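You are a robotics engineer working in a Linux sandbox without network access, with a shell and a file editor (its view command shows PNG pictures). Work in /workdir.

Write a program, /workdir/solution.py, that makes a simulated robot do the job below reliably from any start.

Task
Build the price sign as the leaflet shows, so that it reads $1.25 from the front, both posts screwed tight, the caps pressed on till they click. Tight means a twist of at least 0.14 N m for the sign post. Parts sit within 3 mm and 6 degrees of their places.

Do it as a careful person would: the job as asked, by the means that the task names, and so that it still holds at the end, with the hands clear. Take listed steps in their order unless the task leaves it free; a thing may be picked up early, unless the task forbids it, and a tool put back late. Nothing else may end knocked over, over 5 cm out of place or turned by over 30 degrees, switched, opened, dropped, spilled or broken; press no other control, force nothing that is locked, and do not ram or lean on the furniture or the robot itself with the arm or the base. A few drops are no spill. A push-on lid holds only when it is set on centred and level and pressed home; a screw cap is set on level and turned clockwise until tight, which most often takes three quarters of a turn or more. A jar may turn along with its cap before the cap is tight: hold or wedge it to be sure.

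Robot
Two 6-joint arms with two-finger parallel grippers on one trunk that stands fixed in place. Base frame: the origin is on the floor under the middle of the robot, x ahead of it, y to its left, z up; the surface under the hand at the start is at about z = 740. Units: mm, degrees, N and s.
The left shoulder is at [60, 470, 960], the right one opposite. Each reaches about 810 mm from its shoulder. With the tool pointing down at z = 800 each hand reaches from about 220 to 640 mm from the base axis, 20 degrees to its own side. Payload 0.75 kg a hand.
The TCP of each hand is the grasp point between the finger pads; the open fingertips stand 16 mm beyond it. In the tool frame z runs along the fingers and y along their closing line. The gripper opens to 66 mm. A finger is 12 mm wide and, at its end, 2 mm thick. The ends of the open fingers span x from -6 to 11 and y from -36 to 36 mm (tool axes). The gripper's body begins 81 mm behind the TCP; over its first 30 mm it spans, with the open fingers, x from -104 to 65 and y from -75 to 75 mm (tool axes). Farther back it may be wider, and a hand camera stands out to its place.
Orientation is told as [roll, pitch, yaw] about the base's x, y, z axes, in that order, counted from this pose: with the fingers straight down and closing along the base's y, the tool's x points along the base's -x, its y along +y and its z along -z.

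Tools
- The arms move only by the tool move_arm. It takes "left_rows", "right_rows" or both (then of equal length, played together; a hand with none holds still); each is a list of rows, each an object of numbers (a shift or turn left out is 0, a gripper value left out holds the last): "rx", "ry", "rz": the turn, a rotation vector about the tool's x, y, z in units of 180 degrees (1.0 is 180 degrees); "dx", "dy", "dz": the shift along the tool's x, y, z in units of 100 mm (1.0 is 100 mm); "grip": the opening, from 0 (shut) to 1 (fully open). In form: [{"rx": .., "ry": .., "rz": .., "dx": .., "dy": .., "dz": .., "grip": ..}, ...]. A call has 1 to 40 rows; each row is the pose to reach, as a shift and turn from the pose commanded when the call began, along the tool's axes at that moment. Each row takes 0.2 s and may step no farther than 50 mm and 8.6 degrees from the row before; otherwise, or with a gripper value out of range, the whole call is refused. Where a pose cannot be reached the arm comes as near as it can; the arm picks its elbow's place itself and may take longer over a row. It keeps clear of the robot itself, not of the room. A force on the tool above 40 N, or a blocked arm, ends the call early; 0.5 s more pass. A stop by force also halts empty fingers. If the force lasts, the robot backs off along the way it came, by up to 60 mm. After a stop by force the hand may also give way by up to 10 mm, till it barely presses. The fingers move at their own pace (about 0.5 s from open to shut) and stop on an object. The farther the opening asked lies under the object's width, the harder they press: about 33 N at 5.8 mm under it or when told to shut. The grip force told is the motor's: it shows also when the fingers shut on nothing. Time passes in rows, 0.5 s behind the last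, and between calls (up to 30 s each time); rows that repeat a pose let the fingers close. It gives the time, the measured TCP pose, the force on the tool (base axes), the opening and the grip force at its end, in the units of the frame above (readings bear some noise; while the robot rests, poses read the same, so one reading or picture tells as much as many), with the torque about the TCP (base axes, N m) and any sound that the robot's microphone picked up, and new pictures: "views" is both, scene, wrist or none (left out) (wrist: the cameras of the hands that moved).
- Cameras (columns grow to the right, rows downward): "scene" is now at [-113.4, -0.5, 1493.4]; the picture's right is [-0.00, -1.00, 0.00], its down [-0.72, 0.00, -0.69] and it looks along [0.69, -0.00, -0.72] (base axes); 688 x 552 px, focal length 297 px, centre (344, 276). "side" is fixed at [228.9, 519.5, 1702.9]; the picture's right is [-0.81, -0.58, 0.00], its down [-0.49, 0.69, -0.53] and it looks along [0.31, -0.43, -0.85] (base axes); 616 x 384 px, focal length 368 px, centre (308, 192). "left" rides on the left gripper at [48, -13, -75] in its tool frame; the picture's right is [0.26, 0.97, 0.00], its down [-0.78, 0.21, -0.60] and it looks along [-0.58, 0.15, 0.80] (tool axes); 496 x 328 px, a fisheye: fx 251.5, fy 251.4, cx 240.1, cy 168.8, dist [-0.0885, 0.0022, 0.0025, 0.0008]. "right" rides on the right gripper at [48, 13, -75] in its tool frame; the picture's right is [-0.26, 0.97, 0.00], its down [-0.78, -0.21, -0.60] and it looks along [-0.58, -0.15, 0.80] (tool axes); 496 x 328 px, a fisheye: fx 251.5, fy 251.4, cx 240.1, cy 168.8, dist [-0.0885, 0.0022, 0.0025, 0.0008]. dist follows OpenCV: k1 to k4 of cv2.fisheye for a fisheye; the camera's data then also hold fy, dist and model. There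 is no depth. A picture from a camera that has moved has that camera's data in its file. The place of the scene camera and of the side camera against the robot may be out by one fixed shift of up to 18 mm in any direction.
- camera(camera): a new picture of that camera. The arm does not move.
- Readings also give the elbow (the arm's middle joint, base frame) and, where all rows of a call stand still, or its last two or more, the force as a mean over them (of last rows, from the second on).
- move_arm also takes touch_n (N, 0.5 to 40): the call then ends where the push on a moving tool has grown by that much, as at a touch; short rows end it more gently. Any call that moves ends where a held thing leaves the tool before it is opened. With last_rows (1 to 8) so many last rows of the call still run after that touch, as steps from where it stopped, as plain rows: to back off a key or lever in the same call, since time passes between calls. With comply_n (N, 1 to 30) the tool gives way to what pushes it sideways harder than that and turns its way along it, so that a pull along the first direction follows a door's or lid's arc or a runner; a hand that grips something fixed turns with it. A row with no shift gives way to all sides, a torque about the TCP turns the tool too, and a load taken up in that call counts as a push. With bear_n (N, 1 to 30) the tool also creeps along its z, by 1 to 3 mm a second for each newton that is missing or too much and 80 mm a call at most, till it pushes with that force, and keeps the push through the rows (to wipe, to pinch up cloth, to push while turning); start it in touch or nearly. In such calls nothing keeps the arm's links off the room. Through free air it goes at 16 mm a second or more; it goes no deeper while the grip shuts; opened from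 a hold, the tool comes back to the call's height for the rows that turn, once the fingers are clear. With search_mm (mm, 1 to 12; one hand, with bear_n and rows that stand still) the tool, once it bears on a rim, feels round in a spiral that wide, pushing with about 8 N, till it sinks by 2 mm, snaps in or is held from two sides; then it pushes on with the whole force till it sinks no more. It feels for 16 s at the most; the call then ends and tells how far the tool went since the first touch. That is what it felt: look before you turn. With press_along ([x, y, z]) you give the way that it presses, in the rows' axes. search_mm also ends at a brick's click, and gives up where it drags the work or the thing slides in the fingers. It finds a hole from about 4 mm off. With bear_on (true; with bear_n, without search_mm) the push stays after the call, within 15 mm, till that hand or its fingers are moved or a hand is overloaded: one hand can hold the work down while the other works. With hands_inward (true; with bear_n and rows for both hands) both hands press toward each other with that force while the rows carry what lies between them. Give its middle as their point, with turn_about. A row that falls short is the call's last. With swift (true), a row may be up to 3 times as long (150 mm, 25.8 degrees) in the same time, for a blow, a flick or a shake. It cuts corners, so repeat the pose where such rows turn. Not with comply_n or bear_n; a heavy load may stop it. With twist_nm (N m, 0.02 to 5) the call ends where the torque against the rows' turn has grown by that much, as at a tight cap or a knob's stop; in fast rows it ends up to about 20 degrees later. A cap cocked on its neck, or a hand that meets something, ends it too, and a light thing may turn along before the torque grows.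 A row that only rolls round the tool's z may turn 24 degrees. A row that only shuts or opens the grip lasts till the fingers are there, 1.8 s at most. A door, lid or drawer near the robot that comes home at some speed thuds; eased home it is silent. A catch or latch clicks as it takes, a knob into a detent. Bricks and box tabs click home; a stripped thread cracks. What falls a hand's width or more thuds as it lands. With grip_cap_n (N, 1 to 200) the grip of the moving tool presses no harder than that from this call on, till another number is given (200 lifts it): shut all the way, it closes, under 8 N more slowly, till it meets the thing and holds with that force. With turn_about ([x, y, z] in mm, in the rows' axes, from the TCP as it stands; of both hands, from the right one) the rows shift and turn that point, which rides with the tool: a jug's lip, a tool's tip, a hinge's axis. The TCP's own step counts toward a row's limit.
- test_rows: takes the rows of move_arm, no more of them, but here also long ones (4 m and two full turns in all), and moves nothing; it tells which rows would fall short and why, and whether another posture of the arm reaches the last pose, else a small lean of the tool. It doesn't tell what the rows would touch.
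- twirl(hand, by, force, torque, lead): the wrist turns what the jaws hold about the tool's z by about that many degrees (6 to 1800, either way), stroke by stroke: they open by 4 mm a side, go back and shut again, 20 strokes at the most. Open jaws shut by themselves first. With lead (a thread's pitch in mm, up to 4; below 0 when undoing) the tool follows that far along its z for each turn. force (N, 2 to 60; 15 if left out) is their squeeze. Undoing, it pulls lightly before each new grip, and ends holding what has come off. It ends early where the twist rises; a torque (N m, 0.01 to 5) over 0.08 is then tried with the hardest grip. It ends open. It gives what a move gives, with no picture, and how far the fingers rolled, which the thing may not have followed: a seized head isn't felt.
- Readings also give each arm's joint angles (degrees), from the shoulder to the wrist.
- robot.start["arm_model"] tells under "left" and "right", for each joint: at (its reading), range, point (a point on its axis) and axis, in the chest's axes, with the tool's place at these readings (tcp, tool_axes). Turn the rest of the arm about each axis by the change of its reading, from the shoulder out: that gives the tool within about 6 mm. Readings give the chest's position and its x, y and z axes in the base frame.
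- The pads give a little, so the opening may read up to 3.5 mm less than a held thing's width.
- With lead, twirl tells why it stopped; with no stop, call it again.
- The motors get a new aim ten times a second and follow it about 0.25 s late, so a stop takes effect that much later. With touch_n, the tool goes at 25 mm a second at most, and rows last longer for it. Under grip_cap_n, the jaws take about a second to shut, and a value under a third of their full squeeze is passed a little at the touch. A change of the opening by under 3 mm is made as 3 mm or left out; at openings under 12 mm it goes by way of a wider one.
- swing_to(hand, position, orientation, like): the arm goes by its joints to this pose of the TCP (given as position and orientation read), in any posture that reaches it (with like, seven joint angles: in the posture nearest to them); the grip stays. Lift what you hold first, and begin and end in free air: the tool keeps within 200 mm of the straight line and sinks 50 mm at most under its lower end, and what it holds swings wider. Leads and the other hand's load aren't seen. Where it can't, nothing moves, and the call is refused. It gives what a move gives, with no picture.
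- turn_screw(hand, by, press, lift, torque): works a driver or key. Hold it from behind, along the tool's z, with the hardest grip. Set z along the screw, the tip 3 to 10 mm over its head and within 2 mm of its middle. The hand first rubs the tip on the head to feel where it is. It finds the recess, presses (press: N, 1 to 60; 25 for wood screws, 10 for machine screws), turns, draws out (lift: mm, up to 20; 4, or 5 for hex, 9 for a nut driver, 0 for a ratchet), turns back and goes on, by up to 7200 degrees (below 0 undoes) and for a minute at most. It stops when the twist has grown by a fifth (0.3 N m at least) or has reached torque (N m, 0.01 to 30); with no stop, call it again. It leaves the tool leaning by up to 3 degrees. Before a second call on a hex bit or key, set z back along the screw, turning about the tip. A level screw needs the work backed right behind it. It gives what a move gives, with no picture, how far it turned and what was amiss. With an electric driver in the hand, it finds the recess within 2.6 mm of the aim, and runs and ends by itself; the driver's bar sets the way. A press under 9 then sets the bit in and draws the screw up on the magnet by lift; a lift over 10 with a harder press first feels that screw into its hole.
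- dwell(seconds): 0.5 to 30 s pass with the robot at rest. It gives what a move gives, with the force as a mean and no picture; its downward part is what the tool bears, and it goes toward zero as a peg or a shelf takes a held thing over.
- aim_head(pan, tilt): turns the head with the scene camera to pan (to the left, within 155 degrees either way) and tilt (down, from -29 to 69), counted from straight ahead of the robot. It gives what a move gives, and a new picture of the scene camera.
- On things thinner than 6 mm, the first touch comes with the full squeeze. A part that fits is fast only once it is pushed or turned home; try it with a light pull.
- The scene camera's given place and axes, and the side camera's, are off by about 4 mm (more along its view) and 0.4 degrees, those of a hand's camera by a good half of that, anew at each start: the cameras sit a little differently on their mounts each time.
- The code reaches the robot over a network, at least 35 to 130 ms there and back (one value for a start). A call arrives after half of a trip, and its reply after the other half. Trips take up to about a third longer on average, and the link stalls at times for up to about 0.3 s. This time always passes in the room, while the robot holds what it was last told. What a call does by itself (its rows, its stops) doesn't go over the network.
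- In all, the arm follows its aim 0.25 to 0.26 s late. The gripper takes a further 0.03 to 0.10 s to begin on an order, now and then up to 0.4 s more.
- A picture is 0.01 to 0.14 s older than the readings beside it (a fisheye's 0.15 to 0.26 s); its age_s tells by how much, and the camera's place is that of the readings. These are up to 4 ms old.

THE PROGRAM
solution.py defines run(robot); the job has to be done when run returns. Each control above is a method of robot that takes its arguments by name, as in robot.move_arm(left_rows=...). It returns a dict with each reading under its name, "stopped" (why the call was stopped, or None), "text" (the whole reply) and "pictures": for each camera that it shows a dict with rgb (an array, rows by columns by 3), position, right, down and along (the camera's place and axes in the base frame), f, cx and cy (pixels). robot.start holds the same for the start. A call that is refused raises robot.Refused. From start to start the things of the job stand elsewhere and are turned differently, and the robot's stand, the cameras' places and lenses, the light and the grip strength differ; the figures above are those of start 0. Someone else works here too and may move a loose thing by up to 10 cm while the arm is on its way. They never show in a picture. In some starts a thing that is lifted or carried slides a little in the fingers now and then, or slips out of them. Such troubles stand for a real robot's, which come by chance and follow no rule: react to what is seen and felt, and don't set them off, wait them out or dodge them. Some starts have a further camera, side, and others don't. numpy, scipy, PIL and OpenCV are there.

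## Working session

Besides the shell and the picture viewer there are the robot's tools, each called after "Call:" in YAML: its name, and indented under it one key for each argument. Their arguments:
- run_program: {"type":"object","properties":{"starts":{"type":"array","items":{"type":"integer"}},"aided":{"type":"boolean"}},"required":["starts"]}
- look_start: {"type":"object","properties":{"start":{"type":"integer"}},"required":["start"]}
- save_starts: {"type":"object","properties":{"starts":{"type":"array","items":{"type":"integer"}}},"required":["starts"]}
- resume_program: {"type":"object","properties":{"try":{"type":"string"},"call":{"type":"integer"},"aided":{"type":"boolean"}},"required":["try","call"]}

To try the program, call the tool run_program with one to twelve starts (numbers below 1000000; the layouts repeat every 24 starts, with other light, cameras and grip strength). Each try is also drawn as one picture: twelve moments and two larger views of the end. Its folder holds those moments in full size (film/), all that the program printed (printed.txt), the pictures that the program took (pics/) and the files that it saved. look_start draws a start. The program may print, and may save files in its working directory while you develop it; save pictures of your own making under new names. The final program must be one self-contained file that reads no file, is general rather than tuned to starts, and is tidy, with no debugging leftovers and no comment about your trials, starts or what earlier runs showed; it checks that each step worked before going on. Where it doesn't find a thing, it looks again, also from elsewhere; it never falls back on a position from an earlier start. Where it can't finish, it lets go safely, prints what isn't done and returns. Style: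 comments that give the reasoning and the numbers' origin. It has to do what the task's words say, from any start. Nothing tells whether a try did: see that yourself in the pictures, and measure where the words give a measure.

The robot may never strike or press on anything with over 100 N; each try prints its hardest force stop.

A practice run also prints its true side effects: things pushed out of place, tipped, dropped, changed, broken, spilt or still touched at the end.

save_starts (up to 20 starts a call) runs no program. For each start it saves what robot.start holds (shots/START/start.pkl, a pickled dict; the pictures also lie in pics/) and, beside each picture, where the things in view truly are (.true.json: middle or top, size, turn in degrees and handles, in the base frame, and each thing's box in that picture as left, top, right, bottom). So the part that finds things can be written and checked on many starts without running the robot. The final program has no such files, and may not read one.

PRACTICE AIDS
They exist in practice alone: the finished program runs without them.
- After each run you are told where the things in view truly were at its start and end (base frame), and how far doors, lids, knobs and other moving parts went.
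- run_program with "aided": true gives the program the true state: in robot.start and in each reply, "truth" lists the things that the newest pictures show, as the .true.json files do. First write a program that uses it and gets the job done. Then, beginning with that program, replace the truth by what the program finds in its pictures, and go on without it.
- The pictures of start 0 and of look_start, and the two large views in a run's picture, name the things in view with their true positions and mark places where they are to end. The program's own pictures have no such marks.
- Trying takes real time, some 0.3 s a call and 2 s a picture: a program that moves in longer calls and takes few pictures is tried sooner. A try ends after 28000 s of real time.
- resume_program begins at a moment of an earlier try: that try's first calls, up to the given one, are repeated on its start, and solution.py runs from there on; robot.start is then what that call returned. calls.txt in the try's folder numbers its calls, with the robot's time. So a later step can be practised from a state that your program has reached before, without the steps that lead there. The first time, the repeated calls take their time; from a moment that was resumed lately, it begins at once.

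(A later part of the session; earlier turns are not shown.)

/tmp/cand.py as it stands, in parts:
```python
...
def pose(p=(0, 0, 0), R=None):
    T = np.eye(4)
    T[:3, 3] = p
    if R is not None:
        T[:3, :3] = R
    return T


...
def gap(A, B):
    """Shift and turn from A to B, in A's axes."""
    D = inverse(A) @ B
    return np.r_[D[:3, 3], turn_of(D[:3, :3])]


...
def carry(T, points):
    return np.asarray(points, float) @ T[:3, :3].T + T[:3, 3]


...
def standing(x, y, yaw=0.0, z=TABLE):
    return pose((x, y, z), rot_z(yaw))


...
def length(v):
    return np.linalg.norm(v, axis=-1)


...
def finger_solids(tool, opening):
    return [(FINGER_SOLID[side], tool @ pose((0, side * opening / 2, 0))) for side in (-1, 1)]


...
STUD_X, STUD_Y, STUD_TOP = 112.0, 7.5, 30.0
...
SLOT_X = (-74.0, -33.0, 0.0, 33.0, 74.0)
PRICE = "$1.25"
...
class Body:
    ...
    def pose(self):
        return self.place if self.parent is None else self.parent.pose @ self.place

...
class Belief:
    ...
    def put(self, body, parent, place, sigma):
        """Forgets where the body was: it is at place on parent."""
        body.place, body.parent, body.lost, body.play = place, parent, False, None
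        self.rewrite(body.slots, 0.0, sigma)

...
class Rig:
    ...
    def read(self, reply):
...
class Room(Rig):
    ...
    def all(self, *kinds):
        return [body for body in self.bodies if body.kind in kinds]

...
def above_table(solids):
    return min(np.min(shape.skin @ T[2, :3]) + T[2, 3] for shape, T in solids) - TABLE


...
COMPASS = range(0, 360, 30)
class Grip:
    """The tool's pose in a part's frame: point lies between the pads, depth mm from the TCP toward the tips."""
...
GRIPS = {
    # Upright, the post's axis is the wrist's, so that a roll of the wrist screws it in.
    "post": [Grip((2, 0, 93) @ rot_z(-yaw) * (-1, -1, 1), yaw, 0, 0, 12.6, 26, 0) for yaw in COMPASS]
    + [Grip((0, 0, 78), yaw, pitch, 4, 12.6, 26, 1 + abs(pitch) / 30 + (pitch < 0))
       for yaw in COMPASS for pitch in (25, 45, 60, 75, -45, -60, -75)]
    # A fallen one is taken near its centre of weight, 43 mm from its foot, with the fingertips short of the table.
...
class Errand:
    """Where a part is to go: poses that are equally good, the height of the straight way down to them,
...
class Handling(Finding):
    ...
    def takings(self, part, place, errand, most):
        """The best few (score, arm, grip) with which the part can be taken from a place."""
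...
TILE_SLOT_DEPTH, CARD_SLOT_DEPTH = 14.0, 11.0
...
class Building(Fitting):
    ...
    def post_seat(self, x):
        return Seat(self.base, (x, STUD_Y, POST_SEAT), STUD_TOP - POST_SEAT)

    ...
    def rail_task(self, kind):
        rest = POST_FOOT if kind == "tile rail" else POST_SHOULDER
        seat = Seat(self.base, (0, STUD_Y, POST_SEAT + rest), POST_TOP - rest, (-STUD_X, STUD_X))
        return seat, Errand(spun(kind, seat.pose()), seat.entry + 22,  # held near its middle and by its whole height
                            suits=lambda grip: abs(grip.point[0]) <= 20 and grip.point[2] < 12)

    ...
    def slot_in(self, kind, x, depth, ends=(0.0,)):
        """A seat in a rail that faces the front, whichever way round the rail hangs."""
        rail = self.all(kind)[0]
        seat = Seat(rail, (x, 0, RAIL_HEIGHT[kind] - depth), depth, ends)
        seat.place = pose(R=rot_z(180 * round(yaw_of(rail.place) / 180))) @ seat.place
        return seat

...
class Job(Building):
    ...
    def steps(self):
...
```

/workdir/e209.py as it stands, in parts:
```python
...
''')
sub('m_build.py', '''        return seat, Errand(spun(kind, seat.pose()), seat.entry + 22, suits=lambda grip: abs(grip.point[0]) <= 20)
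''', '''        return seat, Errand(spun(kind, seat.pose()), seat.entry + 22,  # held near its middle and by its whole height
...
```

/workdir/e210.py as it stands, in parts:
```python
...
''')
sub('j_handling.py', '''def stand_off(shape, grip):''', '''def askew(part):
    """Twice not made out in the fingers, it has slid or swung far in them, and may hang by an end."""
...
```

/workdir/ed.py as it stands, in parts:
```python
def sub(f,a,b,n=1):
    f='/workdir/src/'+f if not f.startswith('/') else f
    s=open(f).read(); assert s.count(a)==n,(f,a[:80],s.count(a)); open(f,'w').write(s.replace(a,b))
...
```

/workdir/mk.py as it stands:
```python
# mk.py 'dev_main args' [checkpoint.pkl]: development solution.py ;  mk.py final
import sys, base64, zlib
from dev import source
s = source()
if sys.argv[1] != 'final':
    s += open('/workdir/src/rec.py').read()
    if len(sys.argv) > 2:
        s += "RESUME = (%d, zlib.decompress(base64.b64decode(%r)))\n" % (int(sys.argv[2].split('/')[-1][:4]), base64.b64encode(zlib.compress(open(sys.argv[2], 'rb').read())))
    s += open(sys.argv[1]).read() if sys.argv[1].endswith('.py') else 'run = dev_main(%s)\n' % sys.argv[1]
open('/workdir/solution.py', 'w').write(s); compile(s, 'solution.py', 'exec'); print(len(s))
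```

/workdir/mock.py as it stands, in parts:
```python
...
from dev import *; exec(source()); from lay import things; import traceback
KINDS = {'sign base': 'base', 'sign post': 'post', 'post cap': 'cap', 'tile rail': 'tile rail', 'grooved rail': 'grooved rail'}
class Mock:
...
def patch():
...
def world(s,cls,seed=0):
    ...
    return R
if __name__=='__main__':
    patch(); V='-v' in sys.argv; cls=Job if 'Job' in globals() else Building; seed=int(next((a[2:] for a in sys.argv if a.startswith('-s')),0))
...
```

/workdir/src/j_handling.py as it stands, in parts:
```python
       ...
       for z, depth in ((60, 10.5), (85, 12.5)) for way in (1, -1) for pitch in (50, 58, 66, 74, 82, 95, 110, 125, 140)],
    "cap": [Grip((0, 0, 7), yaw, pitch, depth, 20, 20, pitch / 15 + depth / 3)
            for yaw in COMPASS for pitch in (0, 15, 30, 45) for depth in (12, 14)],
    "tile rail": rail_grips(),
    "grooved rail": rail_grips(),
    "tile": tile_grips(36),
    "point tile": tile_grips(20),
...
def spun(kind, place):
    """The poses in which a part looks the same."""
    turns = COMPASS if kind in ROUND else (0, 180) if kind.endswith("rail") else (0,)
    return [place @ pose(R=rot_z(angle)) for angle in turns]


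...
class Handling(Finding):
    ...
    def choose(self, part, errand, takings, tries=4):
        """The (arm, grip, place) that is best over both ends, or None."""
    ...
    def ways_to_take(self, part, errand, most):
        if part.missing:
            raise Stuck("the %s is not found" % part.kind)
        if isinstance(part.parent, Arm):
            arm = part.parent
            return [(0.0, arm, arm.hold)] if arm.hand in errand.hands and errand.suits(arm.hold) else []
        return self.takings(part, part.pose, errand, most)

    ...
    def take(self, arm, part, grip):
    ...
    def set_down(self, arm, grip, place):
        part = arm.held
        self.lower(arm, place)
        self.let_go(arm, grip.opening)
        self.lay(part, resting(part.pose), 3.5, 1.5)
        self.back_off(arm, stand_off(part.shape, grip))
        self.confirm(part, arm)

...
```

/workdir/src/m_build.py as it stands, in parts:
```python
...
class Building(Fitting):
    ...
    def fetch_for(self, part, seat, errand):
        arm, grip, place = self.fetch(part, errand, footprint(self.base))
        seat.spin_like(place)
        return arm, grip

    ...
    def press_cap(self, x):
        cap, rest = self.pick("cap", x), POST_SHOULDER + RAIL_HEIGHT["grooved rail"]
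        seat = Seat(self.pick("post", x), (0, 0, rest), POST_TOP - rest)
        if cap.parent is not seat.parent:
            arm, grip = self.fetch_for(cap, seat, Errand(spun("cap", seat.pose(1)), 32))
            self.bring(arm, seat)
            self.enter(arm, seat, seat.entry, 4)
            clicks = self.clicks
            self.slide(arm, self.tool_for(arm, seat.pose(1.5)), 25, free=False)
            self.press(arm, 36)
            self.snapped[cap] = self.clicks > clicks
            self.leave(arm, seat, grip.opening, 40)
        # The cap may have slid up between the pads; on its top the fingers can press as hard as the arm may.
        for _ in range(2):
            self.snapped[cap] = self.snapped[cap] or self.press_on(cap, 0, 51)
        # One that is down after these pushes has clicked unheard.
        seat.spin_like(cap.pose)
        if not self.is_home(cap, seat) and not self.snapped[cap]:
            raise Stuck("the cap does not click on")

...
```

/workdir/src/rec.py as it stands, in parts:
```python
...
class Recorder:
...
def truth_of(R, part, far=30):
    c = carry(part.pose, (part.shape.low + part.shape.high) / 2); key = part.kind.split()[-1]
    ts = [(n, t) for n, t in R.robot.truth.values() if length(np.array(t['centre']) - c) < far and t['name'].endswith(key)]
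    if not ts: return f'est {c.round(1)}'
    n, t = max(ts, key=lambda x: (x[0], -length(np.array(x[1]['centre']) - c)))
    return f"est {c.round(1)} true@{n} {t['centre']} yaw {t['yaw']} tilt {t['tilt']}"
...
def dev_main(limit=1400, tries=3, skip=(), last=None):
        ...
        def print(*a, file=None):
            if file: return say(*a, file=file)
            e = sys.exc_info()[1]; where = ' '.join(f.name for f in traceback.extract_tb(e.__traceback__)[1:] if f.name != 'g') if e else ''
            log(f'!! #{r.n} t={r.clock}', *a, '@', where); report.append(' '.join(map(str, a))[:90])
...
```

View /workdir/runs/041_start261/film.png

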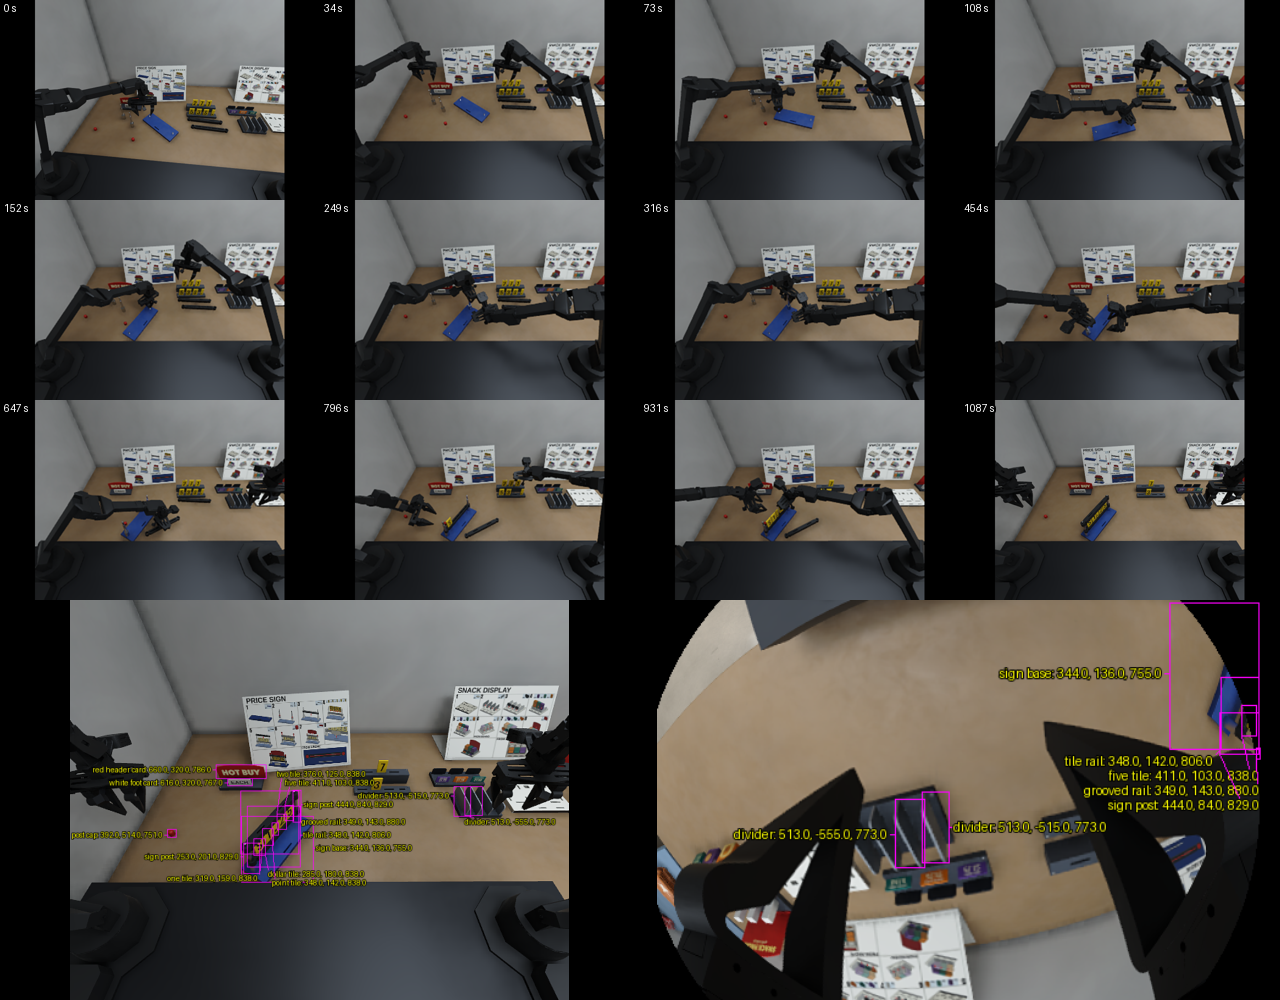

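```bash
cd /workdir && cat > t140.py <<'E'
# where can a cap be taken when the sign stands?
exec(open('mock.py').read().split("if __name__")[0])
patch()
def built(state, grooved=True, tiles=True):
    R=world(21,Job); R.base.place=standing(*state)
    for p,x in zip(R.all('post'),(STUD_X,-STUD_X)):
        R.belief.put(p,R.base,R.post_seat(x).place,np.zeros(6)); R.chosen['post',x]=p
    R.belief.put(R.all('tile rail')[0],R.base,R.rail_task('tile rail')[0].place,np.zeros(6))
    if tiles:
      for sign,x in zip(PRICE,SLOT_X):
        s=R.slot_in('tile rail',x,TILE_SLOT_DEPTH); R.belief.put(R.tiles[sign],s.parent,s.place,np.zeros(6))
    if grooved: R.belief.put(R.all('grooved rail')[0],R.base,R.rail_task('grooved rail')[0].place,np.zeros(6))
    return R
if __name__=='__main__':
  for state in ((344,136,-31),(355,110,-15)):
    R=built(state); cap=R.all('cap')[0]; print(state)
    for y in (130,115,100,90,80,70,-70,-85,-100):
        row=''
        for x in (-160,-112,-56,0,56,112,160):
            cap.place=standing(*carry(R.base.pose,(x,y,0))[:2],0)
            t=R.takings(cap,cap.pose,Errand([],0),1)
            row+=' %10s'%('%s%d %.1f'%(t[0][1].hand[0],t[0][2].pitch,t[0][0]) if t else '-')
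        print('%4d'%y,row,flush=True)
E
time OMP_NUM_THREADS=1 python t140.py
```

```text
(344, 136, -31)
 130      l0 0.1     l0 1.1     l0 2.2     l0 2.5     l0 2.5     l0 2.0    l15 0.4
 115     l0 -0.2     l0 1.1     l0 2.2     l0 2.5     l0 2.5     l0 1.9    l15 0.3
 100    l15 -0.5     l0 0.2     l0 1.3     l0 1.7     l0 1.7     l0 1.2    l0 -0.3
  90    l15 -0.6    l0 -1.3    l0 -0.2     l0 0.3     l0 0.1    l0 -0.0    l0 -0.4
  80    l15 -1.3    l0 -2.7          -          -    l0 -1.1    l0 -1.8    l0 -0.5
  70    l15 -2.8          -          -          -          -          -    l0 -1.1
 -70           -          -    l0 -1.1    l0 -0.6    l0 -0.9    l0 -2.8   r15 -2.7
 -85           -          -    l0 -0.8     l0 2.0     l0 1.6    l0 -0.5   r15 -0.2
-100           -          -     l0 1.0     l0 2.3     l0 1.8     r0 0.0    r15 0.3
(355, 110, -15)
 130    l15 -0.9     l0 0.9     l0 2.0     l0 2.5     l0 2.5     l0 2.5     l0 0.9
 115    l15 -0.5     l0 0.6     l0 1.6     l0 2.1     l0 2.1     l0 2.0    l15 0.9
 100    l15 -1.2   l15 -0.2     l0 0.8     l0 1.2     l0 1.1     l0 0.9     l0 0.4
  90    l15 -3.0   l15 -1.5    l0 -0.8    l0 -0.5    l0 -0.6    l0 -0.7     l0 0.2
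  80    l15 -3.5   l15 -2.9          -          -          -   l15 -2.2    l0 -0.5
  70           -          -          -          -          -          -    l0 -1.4
 -70           -          -    l0 -0.6          -    l0 -2.1   r15 -4.4   r15 -3.5
 -85           -   l15 -3.1     l0 1.7     l0 1.5     l0 0.0   r15 -1.6   r15 -1.6
-100           -   l15 -2.3     l0 1.6     l0 1.9     l0 0.3   r15 -0.3   r15 -1.0
real	0m25.827s
user	0m25.600s
sys	0m0.076s
```

```bash
cd /workdir && cat src/d_hand.py && grep -n "def tool_axes" -A6 src/a_geom.py && cat > t141.py <<'E'
exec(open('t140.py').read().split("if __name__=='__main__':\n  for")[0])
old=[g for g in GRIPS['cap'] if g.pitch<=15]
GRIPS['cap']=old+[Grip((0,0,7+pitch/9),yaw,pitch,13,20,20,4+pitch/10) for yaw in COMPASS for pitch in (30,45)]
for state in ((344,136,-31),(355,110,-15)):
    R=built(state); cap=R.all('cap')[0]; print(state)
    for y in (90,80,70,62,-62,-70,-85,-100):
        row=''
        for x in (-160,-112,-56,0,56,112,160):
            cap.place=standing(*carry(R.base.pose,(x,y,0))[:2],0)
            t=R.takings(cap,cap.pose,Errand([],0),1)
            row+=' %10s'%('%s%d %.1f'%(t[0][1].hand[0],t[0][2].pitch,t[0][0]+t[0][2].cost) if t else '-')
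        print('%4d'%y,row,flush=True)
E
time OMP_NUM_THREADS=1 python t141.py
```

```text
# ---------------------------------------------------------------------------
# The gripper. A finger's points are (x, distance from its pad, z) in the tool's frame,
# triangulated from the hand cameras' pictures at several openings.
# ---------------------------------------------------------------------------

MOUNT = {"left": pose((48.0, -13.0, -75.0), rot_z(75.15) @ rot_x(-36.64)),
         "right": pose((48.0, 13.0, -75.0), rot_z(104.85) @ rot_x(-36.64))}
FULL_OPENING = 66.0
PAD_MIDDLE, FINGERTIP = 3.0, 17.0  # x of the pads' middle and z of their ends
# Straight stretches of a finger's outline: from, to, outward direction.
FINGER_LINES = (((9.22, 3.52, 13.99), (17.89, 21.85, -28.78), (0.5, 0.7, 0.5)),
                ((9.57, 0.11, 16.99), (-0.41, 0.0, 16.71), (0.0, -1.0, 0.5)),
                ((-0.95, 0.0, 17.12), (-13.9, 3.59, -18.5), (-0.5, -1.0, 0.0)),
                ((-15.59, 4.06, -23.38), (-24.9, 6.68, -49.33), (-0.5, -1.0, 0.0)))
FINGER_BLADE = ((9.6, 0, 17), (-0.6, 0, 17), (9, 2.3, 17), (-0.6, 2.3, 17), (20, 26, -38), (-20, 26, -38),
                (21, 4, -40), (-33, 8, -72), (21, 6, -72), (21, 27, -72), (-33, 27, -72))
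FINGER_KNUCKLE = [(20 + 9.5 * np.cos(a), y, -51 + 9.5 * np.sin(a)) for a in np.arange(10) * np.pi / 5 for y in (5, 26)]


def finger_shape(side):
    shape, mirror = Shape(), np.array([1.0, side, 1.0])
    for a, b, out in FINGER_LINES:
        to_eye = unit(MOUNT["left"][:3, 3] * (1, 0, 1) - a)
        shape.line(a * mirror, b * mirror, (0.3 * unit(out) + to_eye) * mirror, (0.3 * unit(out) - to_eye) * mirror,
                   DARK)
    return shape


FINGER_OUTLINE = {side: finger_shape(side) for side in (-1, 1)}
FINGER_SOLID = {side: Shape().solid(np.array(FINGER_BLADE) * (1, side, 1), 8).solid(
    np.array(FINGER_KNUCKLE) * (1, side, 1), 12) for side in (-1, 1)}
# Behind the fingers: their bar, the motor, the bracket that stands out, and the wrist.
PALM_SOLID = (Shape().block((-25, 22), (-75, 75), (-111, -80), 12).block((-40, 20), (-20, 20), (-140, -85), 20)
              .block((-107, -40), (-26, 26), (-133, -92), 14).block((-32, 32), (-32, 32), (-228, -140), 20))
LENS_SOLID = Shape().block((-17, 17), (-17, 17), (-20, 8), 12)
UPPER_ARM_SOLID = Shape().block((-35, 35), (-45, 45), (-30, 330), 30).block((0, 90), (-50, 50), (265, 335), 30)
FOREARM_SOLID = Shape().block((-28, 28), (-36, 36), (0, FOREARM + 20), 20)


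def finger_solids(tool, opening):
    return [(FINGER_SOLID[side], tool @ pose((0, side * opening / 2, 0))) for side in (-1, 1)]


def hand_solids(hand, tool, opening):
    return finger_solids(tool, opening) + [(PALM_SOLID, tool), (LENS_SOLID, tool @ pose(MOUNT[hand][:3, 3]))]


def mask_fingers(view, mount, opening):
    """Takes the camera's own fingers, with a margin of about 3 pixels, out of the usable picture."""
    rows, columns = np.mgrid[0:view.height:2, 0:view.width:2]
    far = view.rays(np.c_[columns.ravel(), rows.ravel()] + 0.5) * 500
    hidden = np.zeros(len(far), bool)
    for shape, place in finger_solids(inverse(mount), opening):
        back = inverse(place)
        hidden |= shape.hides(back[:3, 3], carry(back, far), 0.3)
    hidden = cv2.dilate(hidden.reshape(rows.shape).astype(np.uint8), np.ones((3, 3), np.uint8))
    view.usable &= np.kron(hidden, np.ones((2, 2), np.uint8))[:view.height, :view.width] == 0


123:def tool_axes(yaw=0.0, pitch=0.0):
124-    """Fingers down and turned by yaw, then tipped about their closing line to point along yaw."""
125-    return rot_z(yaw) @ rot_y(-pitch) @ DOWN
126-
127-
128-def links(hand, q):
129-    """The poses of the upper arm, the forearm and the tool at the six joint angles q."""
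(344, 136, -31)
  90     l15 5.1     l0 2.7     l0 3.8     l0 4.3     l0 4.1     l0 4.0     l0 3.6
  80     l15 4.3     l0 1.3    l30 4.3    l30 4.4     l0 2.9     l0 2.2     l0 3.5
  70     l15 2.9    l30 3.1    l45 5.6    l45 5.4    l45 5.2    l45 4.0     l0 2.9
  62     l30 2.8    l45 2.7    l45 4.2    l45 4.2    l45 3.9    l45 2.6     l0 2.1
 -62           -          -          -    l30 3.3    r30 2.2    r30 2.2    r30 5.0
 -70           -          -     l0 3.5     l0 3.4     l0 3.1     l0 1.2    r30 5.2
 -85           -          -     l0 3.2     l0 6.0     l0 5.6     l0 3.5    r15 5.4
-100           -          -     l0 5.0     l0 6.3     l0 5.8     r0 4.0    r15 5.9
(355, 110, -15)
  90     l30 5.6    l30 5.6     l0 3.2     l0 3.5     l0 3.4     l0 3.3     l0 4.2
  80     l30 4.6    l30 4.3    l45 5.6    l45 5.6    l45 5.7    l15 3.4     l0 3.5
  70     l30 3.5    l30 2.8    l45 4.5    l45 4.6    l45 4.4    l45 4.6     l0 2.6
  62     l45 1.7    l45 2.3    l45 3.1    l45 3.2    l45 3.2    l45 3.2     l0 2.3
 -62           -          -    r30 1.9    r30 2.6    r30 3.0    r30 2.3    r30 3.3
 -70           -          -     l0 3.4    r30 3.2     l0 1.9    r30 3.8    r30 4.2
 -85           -    l15 2.6     l0 5.7     l0 5.5     l0 4.0    r15 4.1    r15 4.1
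-100           -    l15 3.4     l0 5.6     l0 5.9     l0 4.3    r15 5.3    r15 4.7
real	0m21.812s
user	0m21.736s
sys	0m0.068s
```

```bash
cd /workdir && cat bak/ex_carrydrop.py && sed -n 60,144p src/rec.py && cat ed.py
```

```text
_bring0, _slots_up0, DROP = Fitting.bring, Handling.slots_up, {}
def true_rail(self, kind):
    r = self.robot.camera(camera='scene'); return [(t['centre'], t['yaw'], t['tilt']) for t in r.get('truth') or [] if t['name'] == kind]
def bring(self, arm, seat, *a, **k):
    rng = DROP.setdefault('rng', np.random.default_rng(int(abs(self.robot.start['left_position'][0]) * 1000)))
    if 'kind' not in DROP: DROP['kind'] = ('tile rail', 'grooved rail')[rng.integers(2)]
    if arm.held.kind == DROP['kind']:
        DROP['kind'] = None
        q = arm.aim(self.tool_for(arm, seat.pose(seat.entry + 22)))
        path = q is not None and (self.route(arm, q, True) or self.route(arm, q, False))
        if path and len(path) > 3: self.follow(arm, path[:max(2, int(len(path) * rng.uniform(0.1, 0.7)))], 150)
        up = self.line(arm, shifted(arm.pose, 10 * UP) @ pose(R=rot_x(rng.choice((-1, 1)) * rng.uniform(5, 25))))
        if up: self.follow(arm, up, 80)
        log('DROP at', arm.held.kind, arm.held.pose[:3, 3], arm.held.pose[:3, 2])
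        self.grip(arm, 30); self.call('dwell', seconds=0.6); self.grip(arm, 0)
        log('DROPPED', true_rail(self, arm.held.kind))
        raise Stuck('dropped on purpose')
    return _bring0(self, arm, seat, *a, **k)
def slots_up(self, rail):
    out = _slots_up0(self, rail)
    log('SLOTS', rail.kind, repr(rail.tumbled), out, truth_of(self, rail))
    return out
Fitting.bring, Handling.slots_up = bring, slots_up
run = dev_main(limit=2800, tries=6)
def dev_load(robot, blob):
    class U(pickle.Unpickler):
        def persistent_load(self, k): return globals()[k[1]] if k[0] == 'g' else SHAPES[k[1]] if k[0] == 's' else robot if k[0] == 'r' else []
    return U(io.BytesIO(blob)).load()
def trace(cls, name, before=None, after=None):
    f = getattr(cls, name)
    def say(mark, self, g, *a, **k):
        try: log(f' {mark}{name} #{self.robot.n} t={self.robot.clock}', g(self, *a, **k))
        except Exception as e: log('trace failed', name, repr(e))
    def g(self, *a, **k):
        if before: say('>', self, before, *a, **k)
        out = f(self, *a, **k)
        if after: say('<', self, after, out, *a, **k)
        return out
    setattr(cls, name, g)
def truth_of(R, part, far=30):
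    c = carry(part.pose, (part.shape.low + part.shape.high) / 2); key = part.kind.split()[-1]
    ts = [(n, t) for n, t in R.robot.truth.values() if length(np.array(t['centre']) - c) < far and t['name'].endswith(key)]
    if not ts: return f'est {c.round(1)}'
    n, t = max(ts, key=lambda x: (x[0], -length(np.array(x[1]['centre']) - c)))
    return f"est {c.round(1)} true@{n} {t['centre']} yaw {t['yaw']} tilt {t['tilt']}"
def f2(v): return '[' + ' '.join('%.2f' % x for x in np.ravel(v)) + ']'
def dev_patch():
    study0, picture0, enter0 = Room.study, Room.picture, Fitting.enter
    def study(self, view, camera):
        t = time.process_time(); r = self.robot; name = getattr(camera.parent, 'hand', 'scene'); n = getattr(view, 'n', r.n)
        if KEEP_BELIEFS: r.note('before', (n, name, zlib.compress(dev_pickle(self), 1)))
        out = study0(self, view, camera)
        log(f'    look #{n} {name[0]}:', ', '.join(f'{SHORT.get(b.kind, b.kind)}{"*" * isinstance(b.parent, Arm)} {m.share:.2f}/{len(m.outline.pixels)} d{length(m.moved[:3]):.1f}' for b, m in out.items()))
        os.makedirs('dbg', exist_ok=True); cv2.imwrite(f'dbg/{n:04d}_{name}.jpg', dev_draw(view, [(m.outline, m.share >= SEEN) for m in out.values()]))
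        r.note('look', (n, name, dev_state(self)))
        return out
    def picture(self, arm):
        v = picture0(self, arm); v.n = self.robot.n; return v
    def enter(self, arm, seat, rim, depth, *a, **k):
        SEAT[:] = [seat]; log(f' >enter #{self.robot.n} t={self.robot.clock}', arm.hand, arm.held.kind, rim, depth)
        try: return enter0(self, arm, seat, rim, depth, *a, **k)
        finally: SEAT.clear()
    Room.study, Room.picture, Fitting.enter = study, picture, enter
    def wrap_it(f, name):
        def g(self, a, *x, **k):
            out = f(self, a, *x, **k)
            if SEAT and a.held: log(f'     {"nudge" if k.get("push") is not None else "slide" if name == "follow" else name} #{self.robot.n}', f2(SEAT[0].miss(a.held)), 'sd', f2(np.sqrt(np.diag(self.belief.doubt(a.held, SEAT[0].parent)))[:3]) if name == 'check_hold' else '', 'F', self.reply[a.hand + '_contact_force'], 'w', a.opening)
            return out
        return g
    for name, cls in (('follow', Rig), ('check_hold', Handling)): setattr(cls, name, wrap_it(getattr(cls, name), name))
    trace(Siting, 'pull', lambda R, b, st, sp: (int(sp[0, 0]), st[0], st[-1], len(st)), lambda R, o, b, st, sp: (o, state_of(b.pose)))
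    trace(Finding, 'search', None, lambda R, o, b, v, c: (b.kind, o, truth_of(R, b) if o else ''))
    trace(Finding, 'peer', lambda R, p, *a: p)
    trace(Finding, 'read_tiles', None, lambda R, o, r: {k: (t.place[0, 3].round(), t.place[1, 3].round()) for k, t in o.items()})
    trace(Handling, 'take', lambda R, a, p, g: (a.hand, p.kind, g.point, g.yaw, g.pitch, truth_of(R, p)), lambda R, o, a, p, g: (a.opening, f2(gap(pose(), p.place @ g.place))))
    trace(Handling, 'set_down', lambda R, a, g, p: (a.hand, a.held.kind, state_of(p)))
    trace(Handling, 'clasp', None, lambda R, o, a, g, w: (w, a.opening, R.reply[a.hand + '_grasp_force']))
    trace(Building, 'roll', None, lambda R, o, a, to, **k: (round(to), a.q[5].round(1), o, a.pose[:3, 3], a.opening))
    trace(Building, 'foot_grip', None, lambda R, o, p, t: (o[0].hand, o[1].yaw, o[1].pitch, truth_of(R, p), dict((k.kind, round(v)) for k, v in R.turned.items() if k is p)))
    trace(Fitting, 'watch', None, lambda R, o, w, t, p: (R.other(w).pose[:3, 3] - p, R.other(w).pose[:3, 2]))
    trace(Fitting, 'is_home', None, lambda R, o, p, s: (p.kind, o, f2(s.miss(p)), truth_of(R, p)))
    trace(Fitting, 'press', lambda R, a, f: (a.hand, f, a.pose[:3, 3], R.reply[a.hand + '_contact_force']), lambda R, o, a, f: (o, a.pose[:3, 3]))
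    trace(Fitting, 'press_on', lambda R, p, x, f: (p.kind, x, f))
    trace(Rig, 'relax', lambda R, a: (a.hand, a.q, 'F', R.reply[a.hand + '_contact_force'], 'T', R.reply[a.hand + '_torque'], 'w', a.opening))
    trace(Rig, 'anchor', lambda R, a: (a.hand, a.q), lambda R, o, a: a.q)
    trace(Job, 'get_clear', lambda R: [(b.kind, b.pose[:3, 3].round()) for b in R.bodies if b.lost])
SEAT, KEEP_BELIEFS, RESUME = [], True, None
def dev_main(limit=1400, tries=3, skip=(), last=None):
    def run(robot):
        global TRIES, print
        TRIES = tries; dev_patch(); r = Recorder(robot, RESUME[0] if RESUME else 0, limit); report = []; say = print
        def print(*a, file=None):
            if file: return say(*a, file=file)
            e = sys.exc_info()[1]; where = ' '.join(f.name for f in traceback.extract_tb(e.__traceback__)[1:] if f.name != 'g') if e else ''
            log(f'!! #{r.n} t={r.clock}', *a, '@', where); report.append(' '.join(map(str, a))[:90])
        try:
            R = dev_load(r, RESUME[1]) if RESUME else Job(r)
            for i, (name, step) in enumerate(R.steps()):
                if i < getattr(R, 'dev_step', 0) or any(s in name for s in skip): continue
                R.dev_step = i; dev_dump(R, name); log(f'== {name} #{r.n} t={r.clock} cpu={time.process_time():.0f}')
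                if not R.attempt(name, step):
                    report.append('FAILED ' + name); log('FAILED', name)
                    if i < 4 or any(a.held for a in R.arms.values()): break
                if last and last in name: break
            log(f'== finish #{r.n} t={r.clock}'); R.finish()
            for b in R.bodies: log('   end', b.kind, f2(gap(R.base.pose, b.pose)), truth_of(R, b))
        except Exception as e: log(traceback.format_exc()); report.append('EXC ' + repr(e)[:100])
        say(f't={r.clock}', '; '.join(report))
    return run
def sub(f,a,b,n=1):
    f='/workdir/src/'+f if not f.startswith('/') else f
    s=open(f).read(); assert s.count(a)==n,(f,a[:80],s.count(a)); open(f,'w').write(s.replace(a,b))
def cut(f,a,b,new):
    "replaces from the start of a up to (not including) b"
    f='/workdir/src/'+f; s=open(f).read(); assert s.count(a)==1,(f,a,s.count(a)); i=s.index(a); j=s.index(b,i+1) if b else len(s); open(f,'w').write(s[:i]+new+s[j:])
```

```bash
cd /workdir && cat > e211.py <<'E'
from ed import sub, cut
sub('j_handling.py','''    "cap": [Grip((0, 0, 7), yaw, pitch, depth, 20, 20, pitch / 15 + depth / 3)
            for yaw in COMPASS for pitch in (0, 15, 30, 45) for depth in (12, 14)],
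''','''    "cap": [Grip((0, 0, 7), yaw, pitch, depth, 20, 20, pitch / 15 + depth / 3)
            for yaw in COMPASS for pitch in (0, 15) for depth in (12, 14)]
    # Within 40 mm of the base the gripper's bar would meet the sign, so there a cap is picked out at a slant.
    + [Grip((0, 0, 7 + pitch / 9), yaw, pitch, 13, 20, 20, 4 + pitch / 10) for yaw in COMPASS for pitch in (30, 45)],
''')
sub('m_build.py','''            arm, grip = self.fetch_for(cap, seat, Errand(spun("cap", seat.pose(1)), 32))
''','''            errand = Errand(spun("cap", seat.pose(1)), 32, suits=lambda grip: grip.pitch < 30)  # to press straight down
            arm, grip = self.fetch_for(cap, seat, errand)
''')
E
cat > /tmp/chk.py <<'E'
exec(open('/workdir/mock.py').read().split("if __name__")[0])
for g in GRIPS['cap']:
    if g.yaw==0: print(g.pitch, g.point, round(g.cost,1), round(above_table(finger_solids(standing(400,300,0)@g.place, 40)),1))
E
OMP_NUM_THREADS=1 PYTHONPATH=. python /tmp/chk.py; python e211.py; echo; OMP_NUM_THREADS=1 PYTHONPATH=. python /tmp/chk.py
cat > bak/ex_near.py <<'E'
_hang0, _gather0, NEAR = Building.hang_rail, Building.gather_rail, {}
def put_near(self, part, spots):
    for x, y in spots:
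        errand = Errand(spun(part.kind, self.base.pose @ pose((x, y, 0))), 30, play=14)
        step = self.choose(part, errand, self.ways_to_take(part, errand, 12)[:30], 2)
        if step:
            log('NEAR', part.kind, x, y)
            self.take(step[0], part, step[1]); self.set_down(*step)
            log('NEAR done', f2(gap(self.base.pose, part.pose)), truth_of(self, part))
            return
    log('NEAR none', part.kind)
def near_rng(self): return NEAR.setdefault('rng', np.random.default_rng(int(abs(self.robot.start['left_position'][0]) * 1000)))
def hang_rail(self, kind):
    rng = near_rng(self)
    if kind == 'tile rail' and not NEAR.get('cap'):
        cap = next((c for c in self.all('cap') if c.parent is not None), min(self.all('cap'), key=lambda c: length(gap(self.base.pose, c.pose)[:2])))
        if cap.parent is not None or not 55 < gap(self.base.pose, cap.pose)[1] < 82:
            put_near(self, cap, [(rng.uniform(-70, 70), rng.uniform(66, 79)) for _ in range(6)])
        NEAR['cap'] = True
    return _hang0(self, kind)
def gather_rail(self, kind):
    rng = near_rng(self); _gather0(self, kind)
    if NEAR.setdefault('rail', rng.random() < 0.55):
        put_near(self, self.all(kind)[0], [(rng.uniform(-10, 40), -rng.uniform(68, 74)) for _ in range(6)])
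        NEAR['rail'] = False
Building.hang_rail, Building.gather_rail = hang_rail, gather_rail
run = dev_main(limit=2400, tries=6, last='the left cap')
E
cat > t142.py <<'E'
exec(open('mock.py').read().split("if __name__")[0])
patch(); V=True
log=print; f2=lambda v:np.round(v,1); truth_of=lambda *a:''
exec(open('bak/ex_near.py').read().rsplit('run =',1)[0])
for s in map(int,sys.argv[1:]):
    NEAR.clear(); NEAR['rail']=True; NEAR['rng']=np.random.default_rng(s)
    R=world(s,Job,0)
    for name,step in list(R.steps())[1:]:
        V='rail' in name or 'cap' in name
        if V: print('==',name,flush=True)
        step()
        if name=='the left cap': break
E
(OMP_NUM_THREADS=1 timeout 500 python t142.py 21 > /tmp/a.txt 2>&1 & OMP_NUM_THREADS=1 timeout 500 python t142.py 8 > /tmp/b.txt 2>&1; wait); cat /tmp/a.txt /tmp/b.txt | cut -c1-160
```

```text
== the tile rail
NEAR cap 39.35646243444593 73.87601138442258
   left takes cap yaw 300 pitch 0 at [0. 0. 7.] t=436
NEAR done [ 39.4  73.9   0.    0.    0.  -30. ] 
   right takes tile rail yaw 180 pitch 0 at [ 0.  0. 11.] t=464
   left takes tile rail yaw 0 pitch 0 at [-20.   0.  11.] t=497
== bringing the grooved rail within reach
   right takes grooved rail yaw 180 pitch 0 at [ 0.  0. 11.] t=544
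NEAR grooved rail 0.47427370032476013 -73.1231587910752
   left takes grooved rail yaw 0 pitch 15 at [ 0.  0. 11.] t=577
NEAR done [  0.5 -73.1   0.    0.    0.   -0. ] 
== the grooved rail
   right takes grooved rail yaw 180 pitch 0 at [80.    0.   13.59] t=784
   left takes grooved rail yaw 0 pitch 15 at [ 0.  0. 11.] t=811
== the right cap
   left takes cap yaw 300 pitch 30 at [ 0.    0.   10.33] t=848
   left takes cap yaw 240 pitch 0 at [0. 0. 7.] t=877
== the left cap
   left takes cap yaw 240 pitch 0 at [0. 0. 7.] t=925
== the tile rail
NEAR cap -24.2238812752215 78.83459896339303
   left takes cap yaw 240 pitch 0 at [0. 0. 7.] t=465
NEAR done [-24.2  78.8   0.    0.    0.   30. ] 
   right takes tile rail yaw 180 pitch 0 at [ 0.  0. 11.] t=491
   left takes tile rail yaw 180 pitch 15 at [-20.   0.  11.] t=523
== bringing the grooved rail within reach
   right takes grooved rail yaw 0 pitch 15 at [ 0.  0. 11.] t=570
NEAR grooved rail -0.3067725547844642 -72.88296602093013
   left takes grooved rail yaw 180 pitch 15 at [ 0.  0. 11.] t=607
NEAR done [ -0.3 -72.9   0.    0.    0.  180. ] 
== the grooved rail
   right takes grooved rail yaw 0 pitch 0 at [-80.     0.    13.59] t=823
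   left takes grooved rail yaw 180 pitch 15 at [ 0.  0. 11.] t=850
== the right cap
   left takes cap yaw 240 pitch 30 at [ 0.    0.   10.33] t=886
   left takes cap yaw 180 pitch 0 at [0. 0. 7.] t=916
== the left cap
   left takes cap yaw 240 pitch 0 at [0. 0. 7.] t=961
Traceback (most recent call last):
  File "/tmp/chk.py", line 1, in <module>
    exec(open('/workdir/mock.py').read().split("if __name__")[0])
    ~~~~^^^^^^^^^^^^^^^^^^^^^^^^^^^^^^^^^^^^^^^^^^^^^^^^^^^^^^^^^
  File "<string>", line 2, in <module>
  File "<string>", line 13, in <module>
ModuleNotFoundError: No module named 'cv2'
Traceback (most recent call last):
  File "/tmp/chk.py", line 1, in <module>
    exec(open('/workdir/mock.py').read().split("if __name__")[0])
    ~~~~^^^^^^^^^^^^^^^^^^^^^^^^^^^^^^^^^^^^^^^^^^^^^^^^^^^^^^^^^
  File "<string>", line 2, in <module>
  File "<string>", line 13, in <module>
ModuleNotFoundError: No module named 'cv2'
```

```bash
cd /workdir && cp /tmp/chk.py t143.py && cat >> t143.py <<'E'
print('old ones')
for pitch in (30,45):
  for depth in (12,14):
    g=Grip((0,0,7),0,pitch,depth,20,20,0); print(pitch,depth,round(above_table(finger_solids(standing(400,300,0)@g.place, 40)),1))
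E
OMP_NUM_THREADS=1 python t143.py; python mk.py bak/ex_near.py
```

```text
0 [0. 0. 7.] 4.0 2.0
0 [0. 0. 7.] 4.7 4.0
15 [0. 0. 7.] 5.0 0.5
15 [0. 0. 7.] 5.7 2.4
30 [ 0.    0.   10.33] 7.0 3.6
45 [ 0.  0. 12.] 8.5 4.5
old ones
30 12 -0.6
30 14 1.1
45 12 -1.2
45 14 0.2
167116
```

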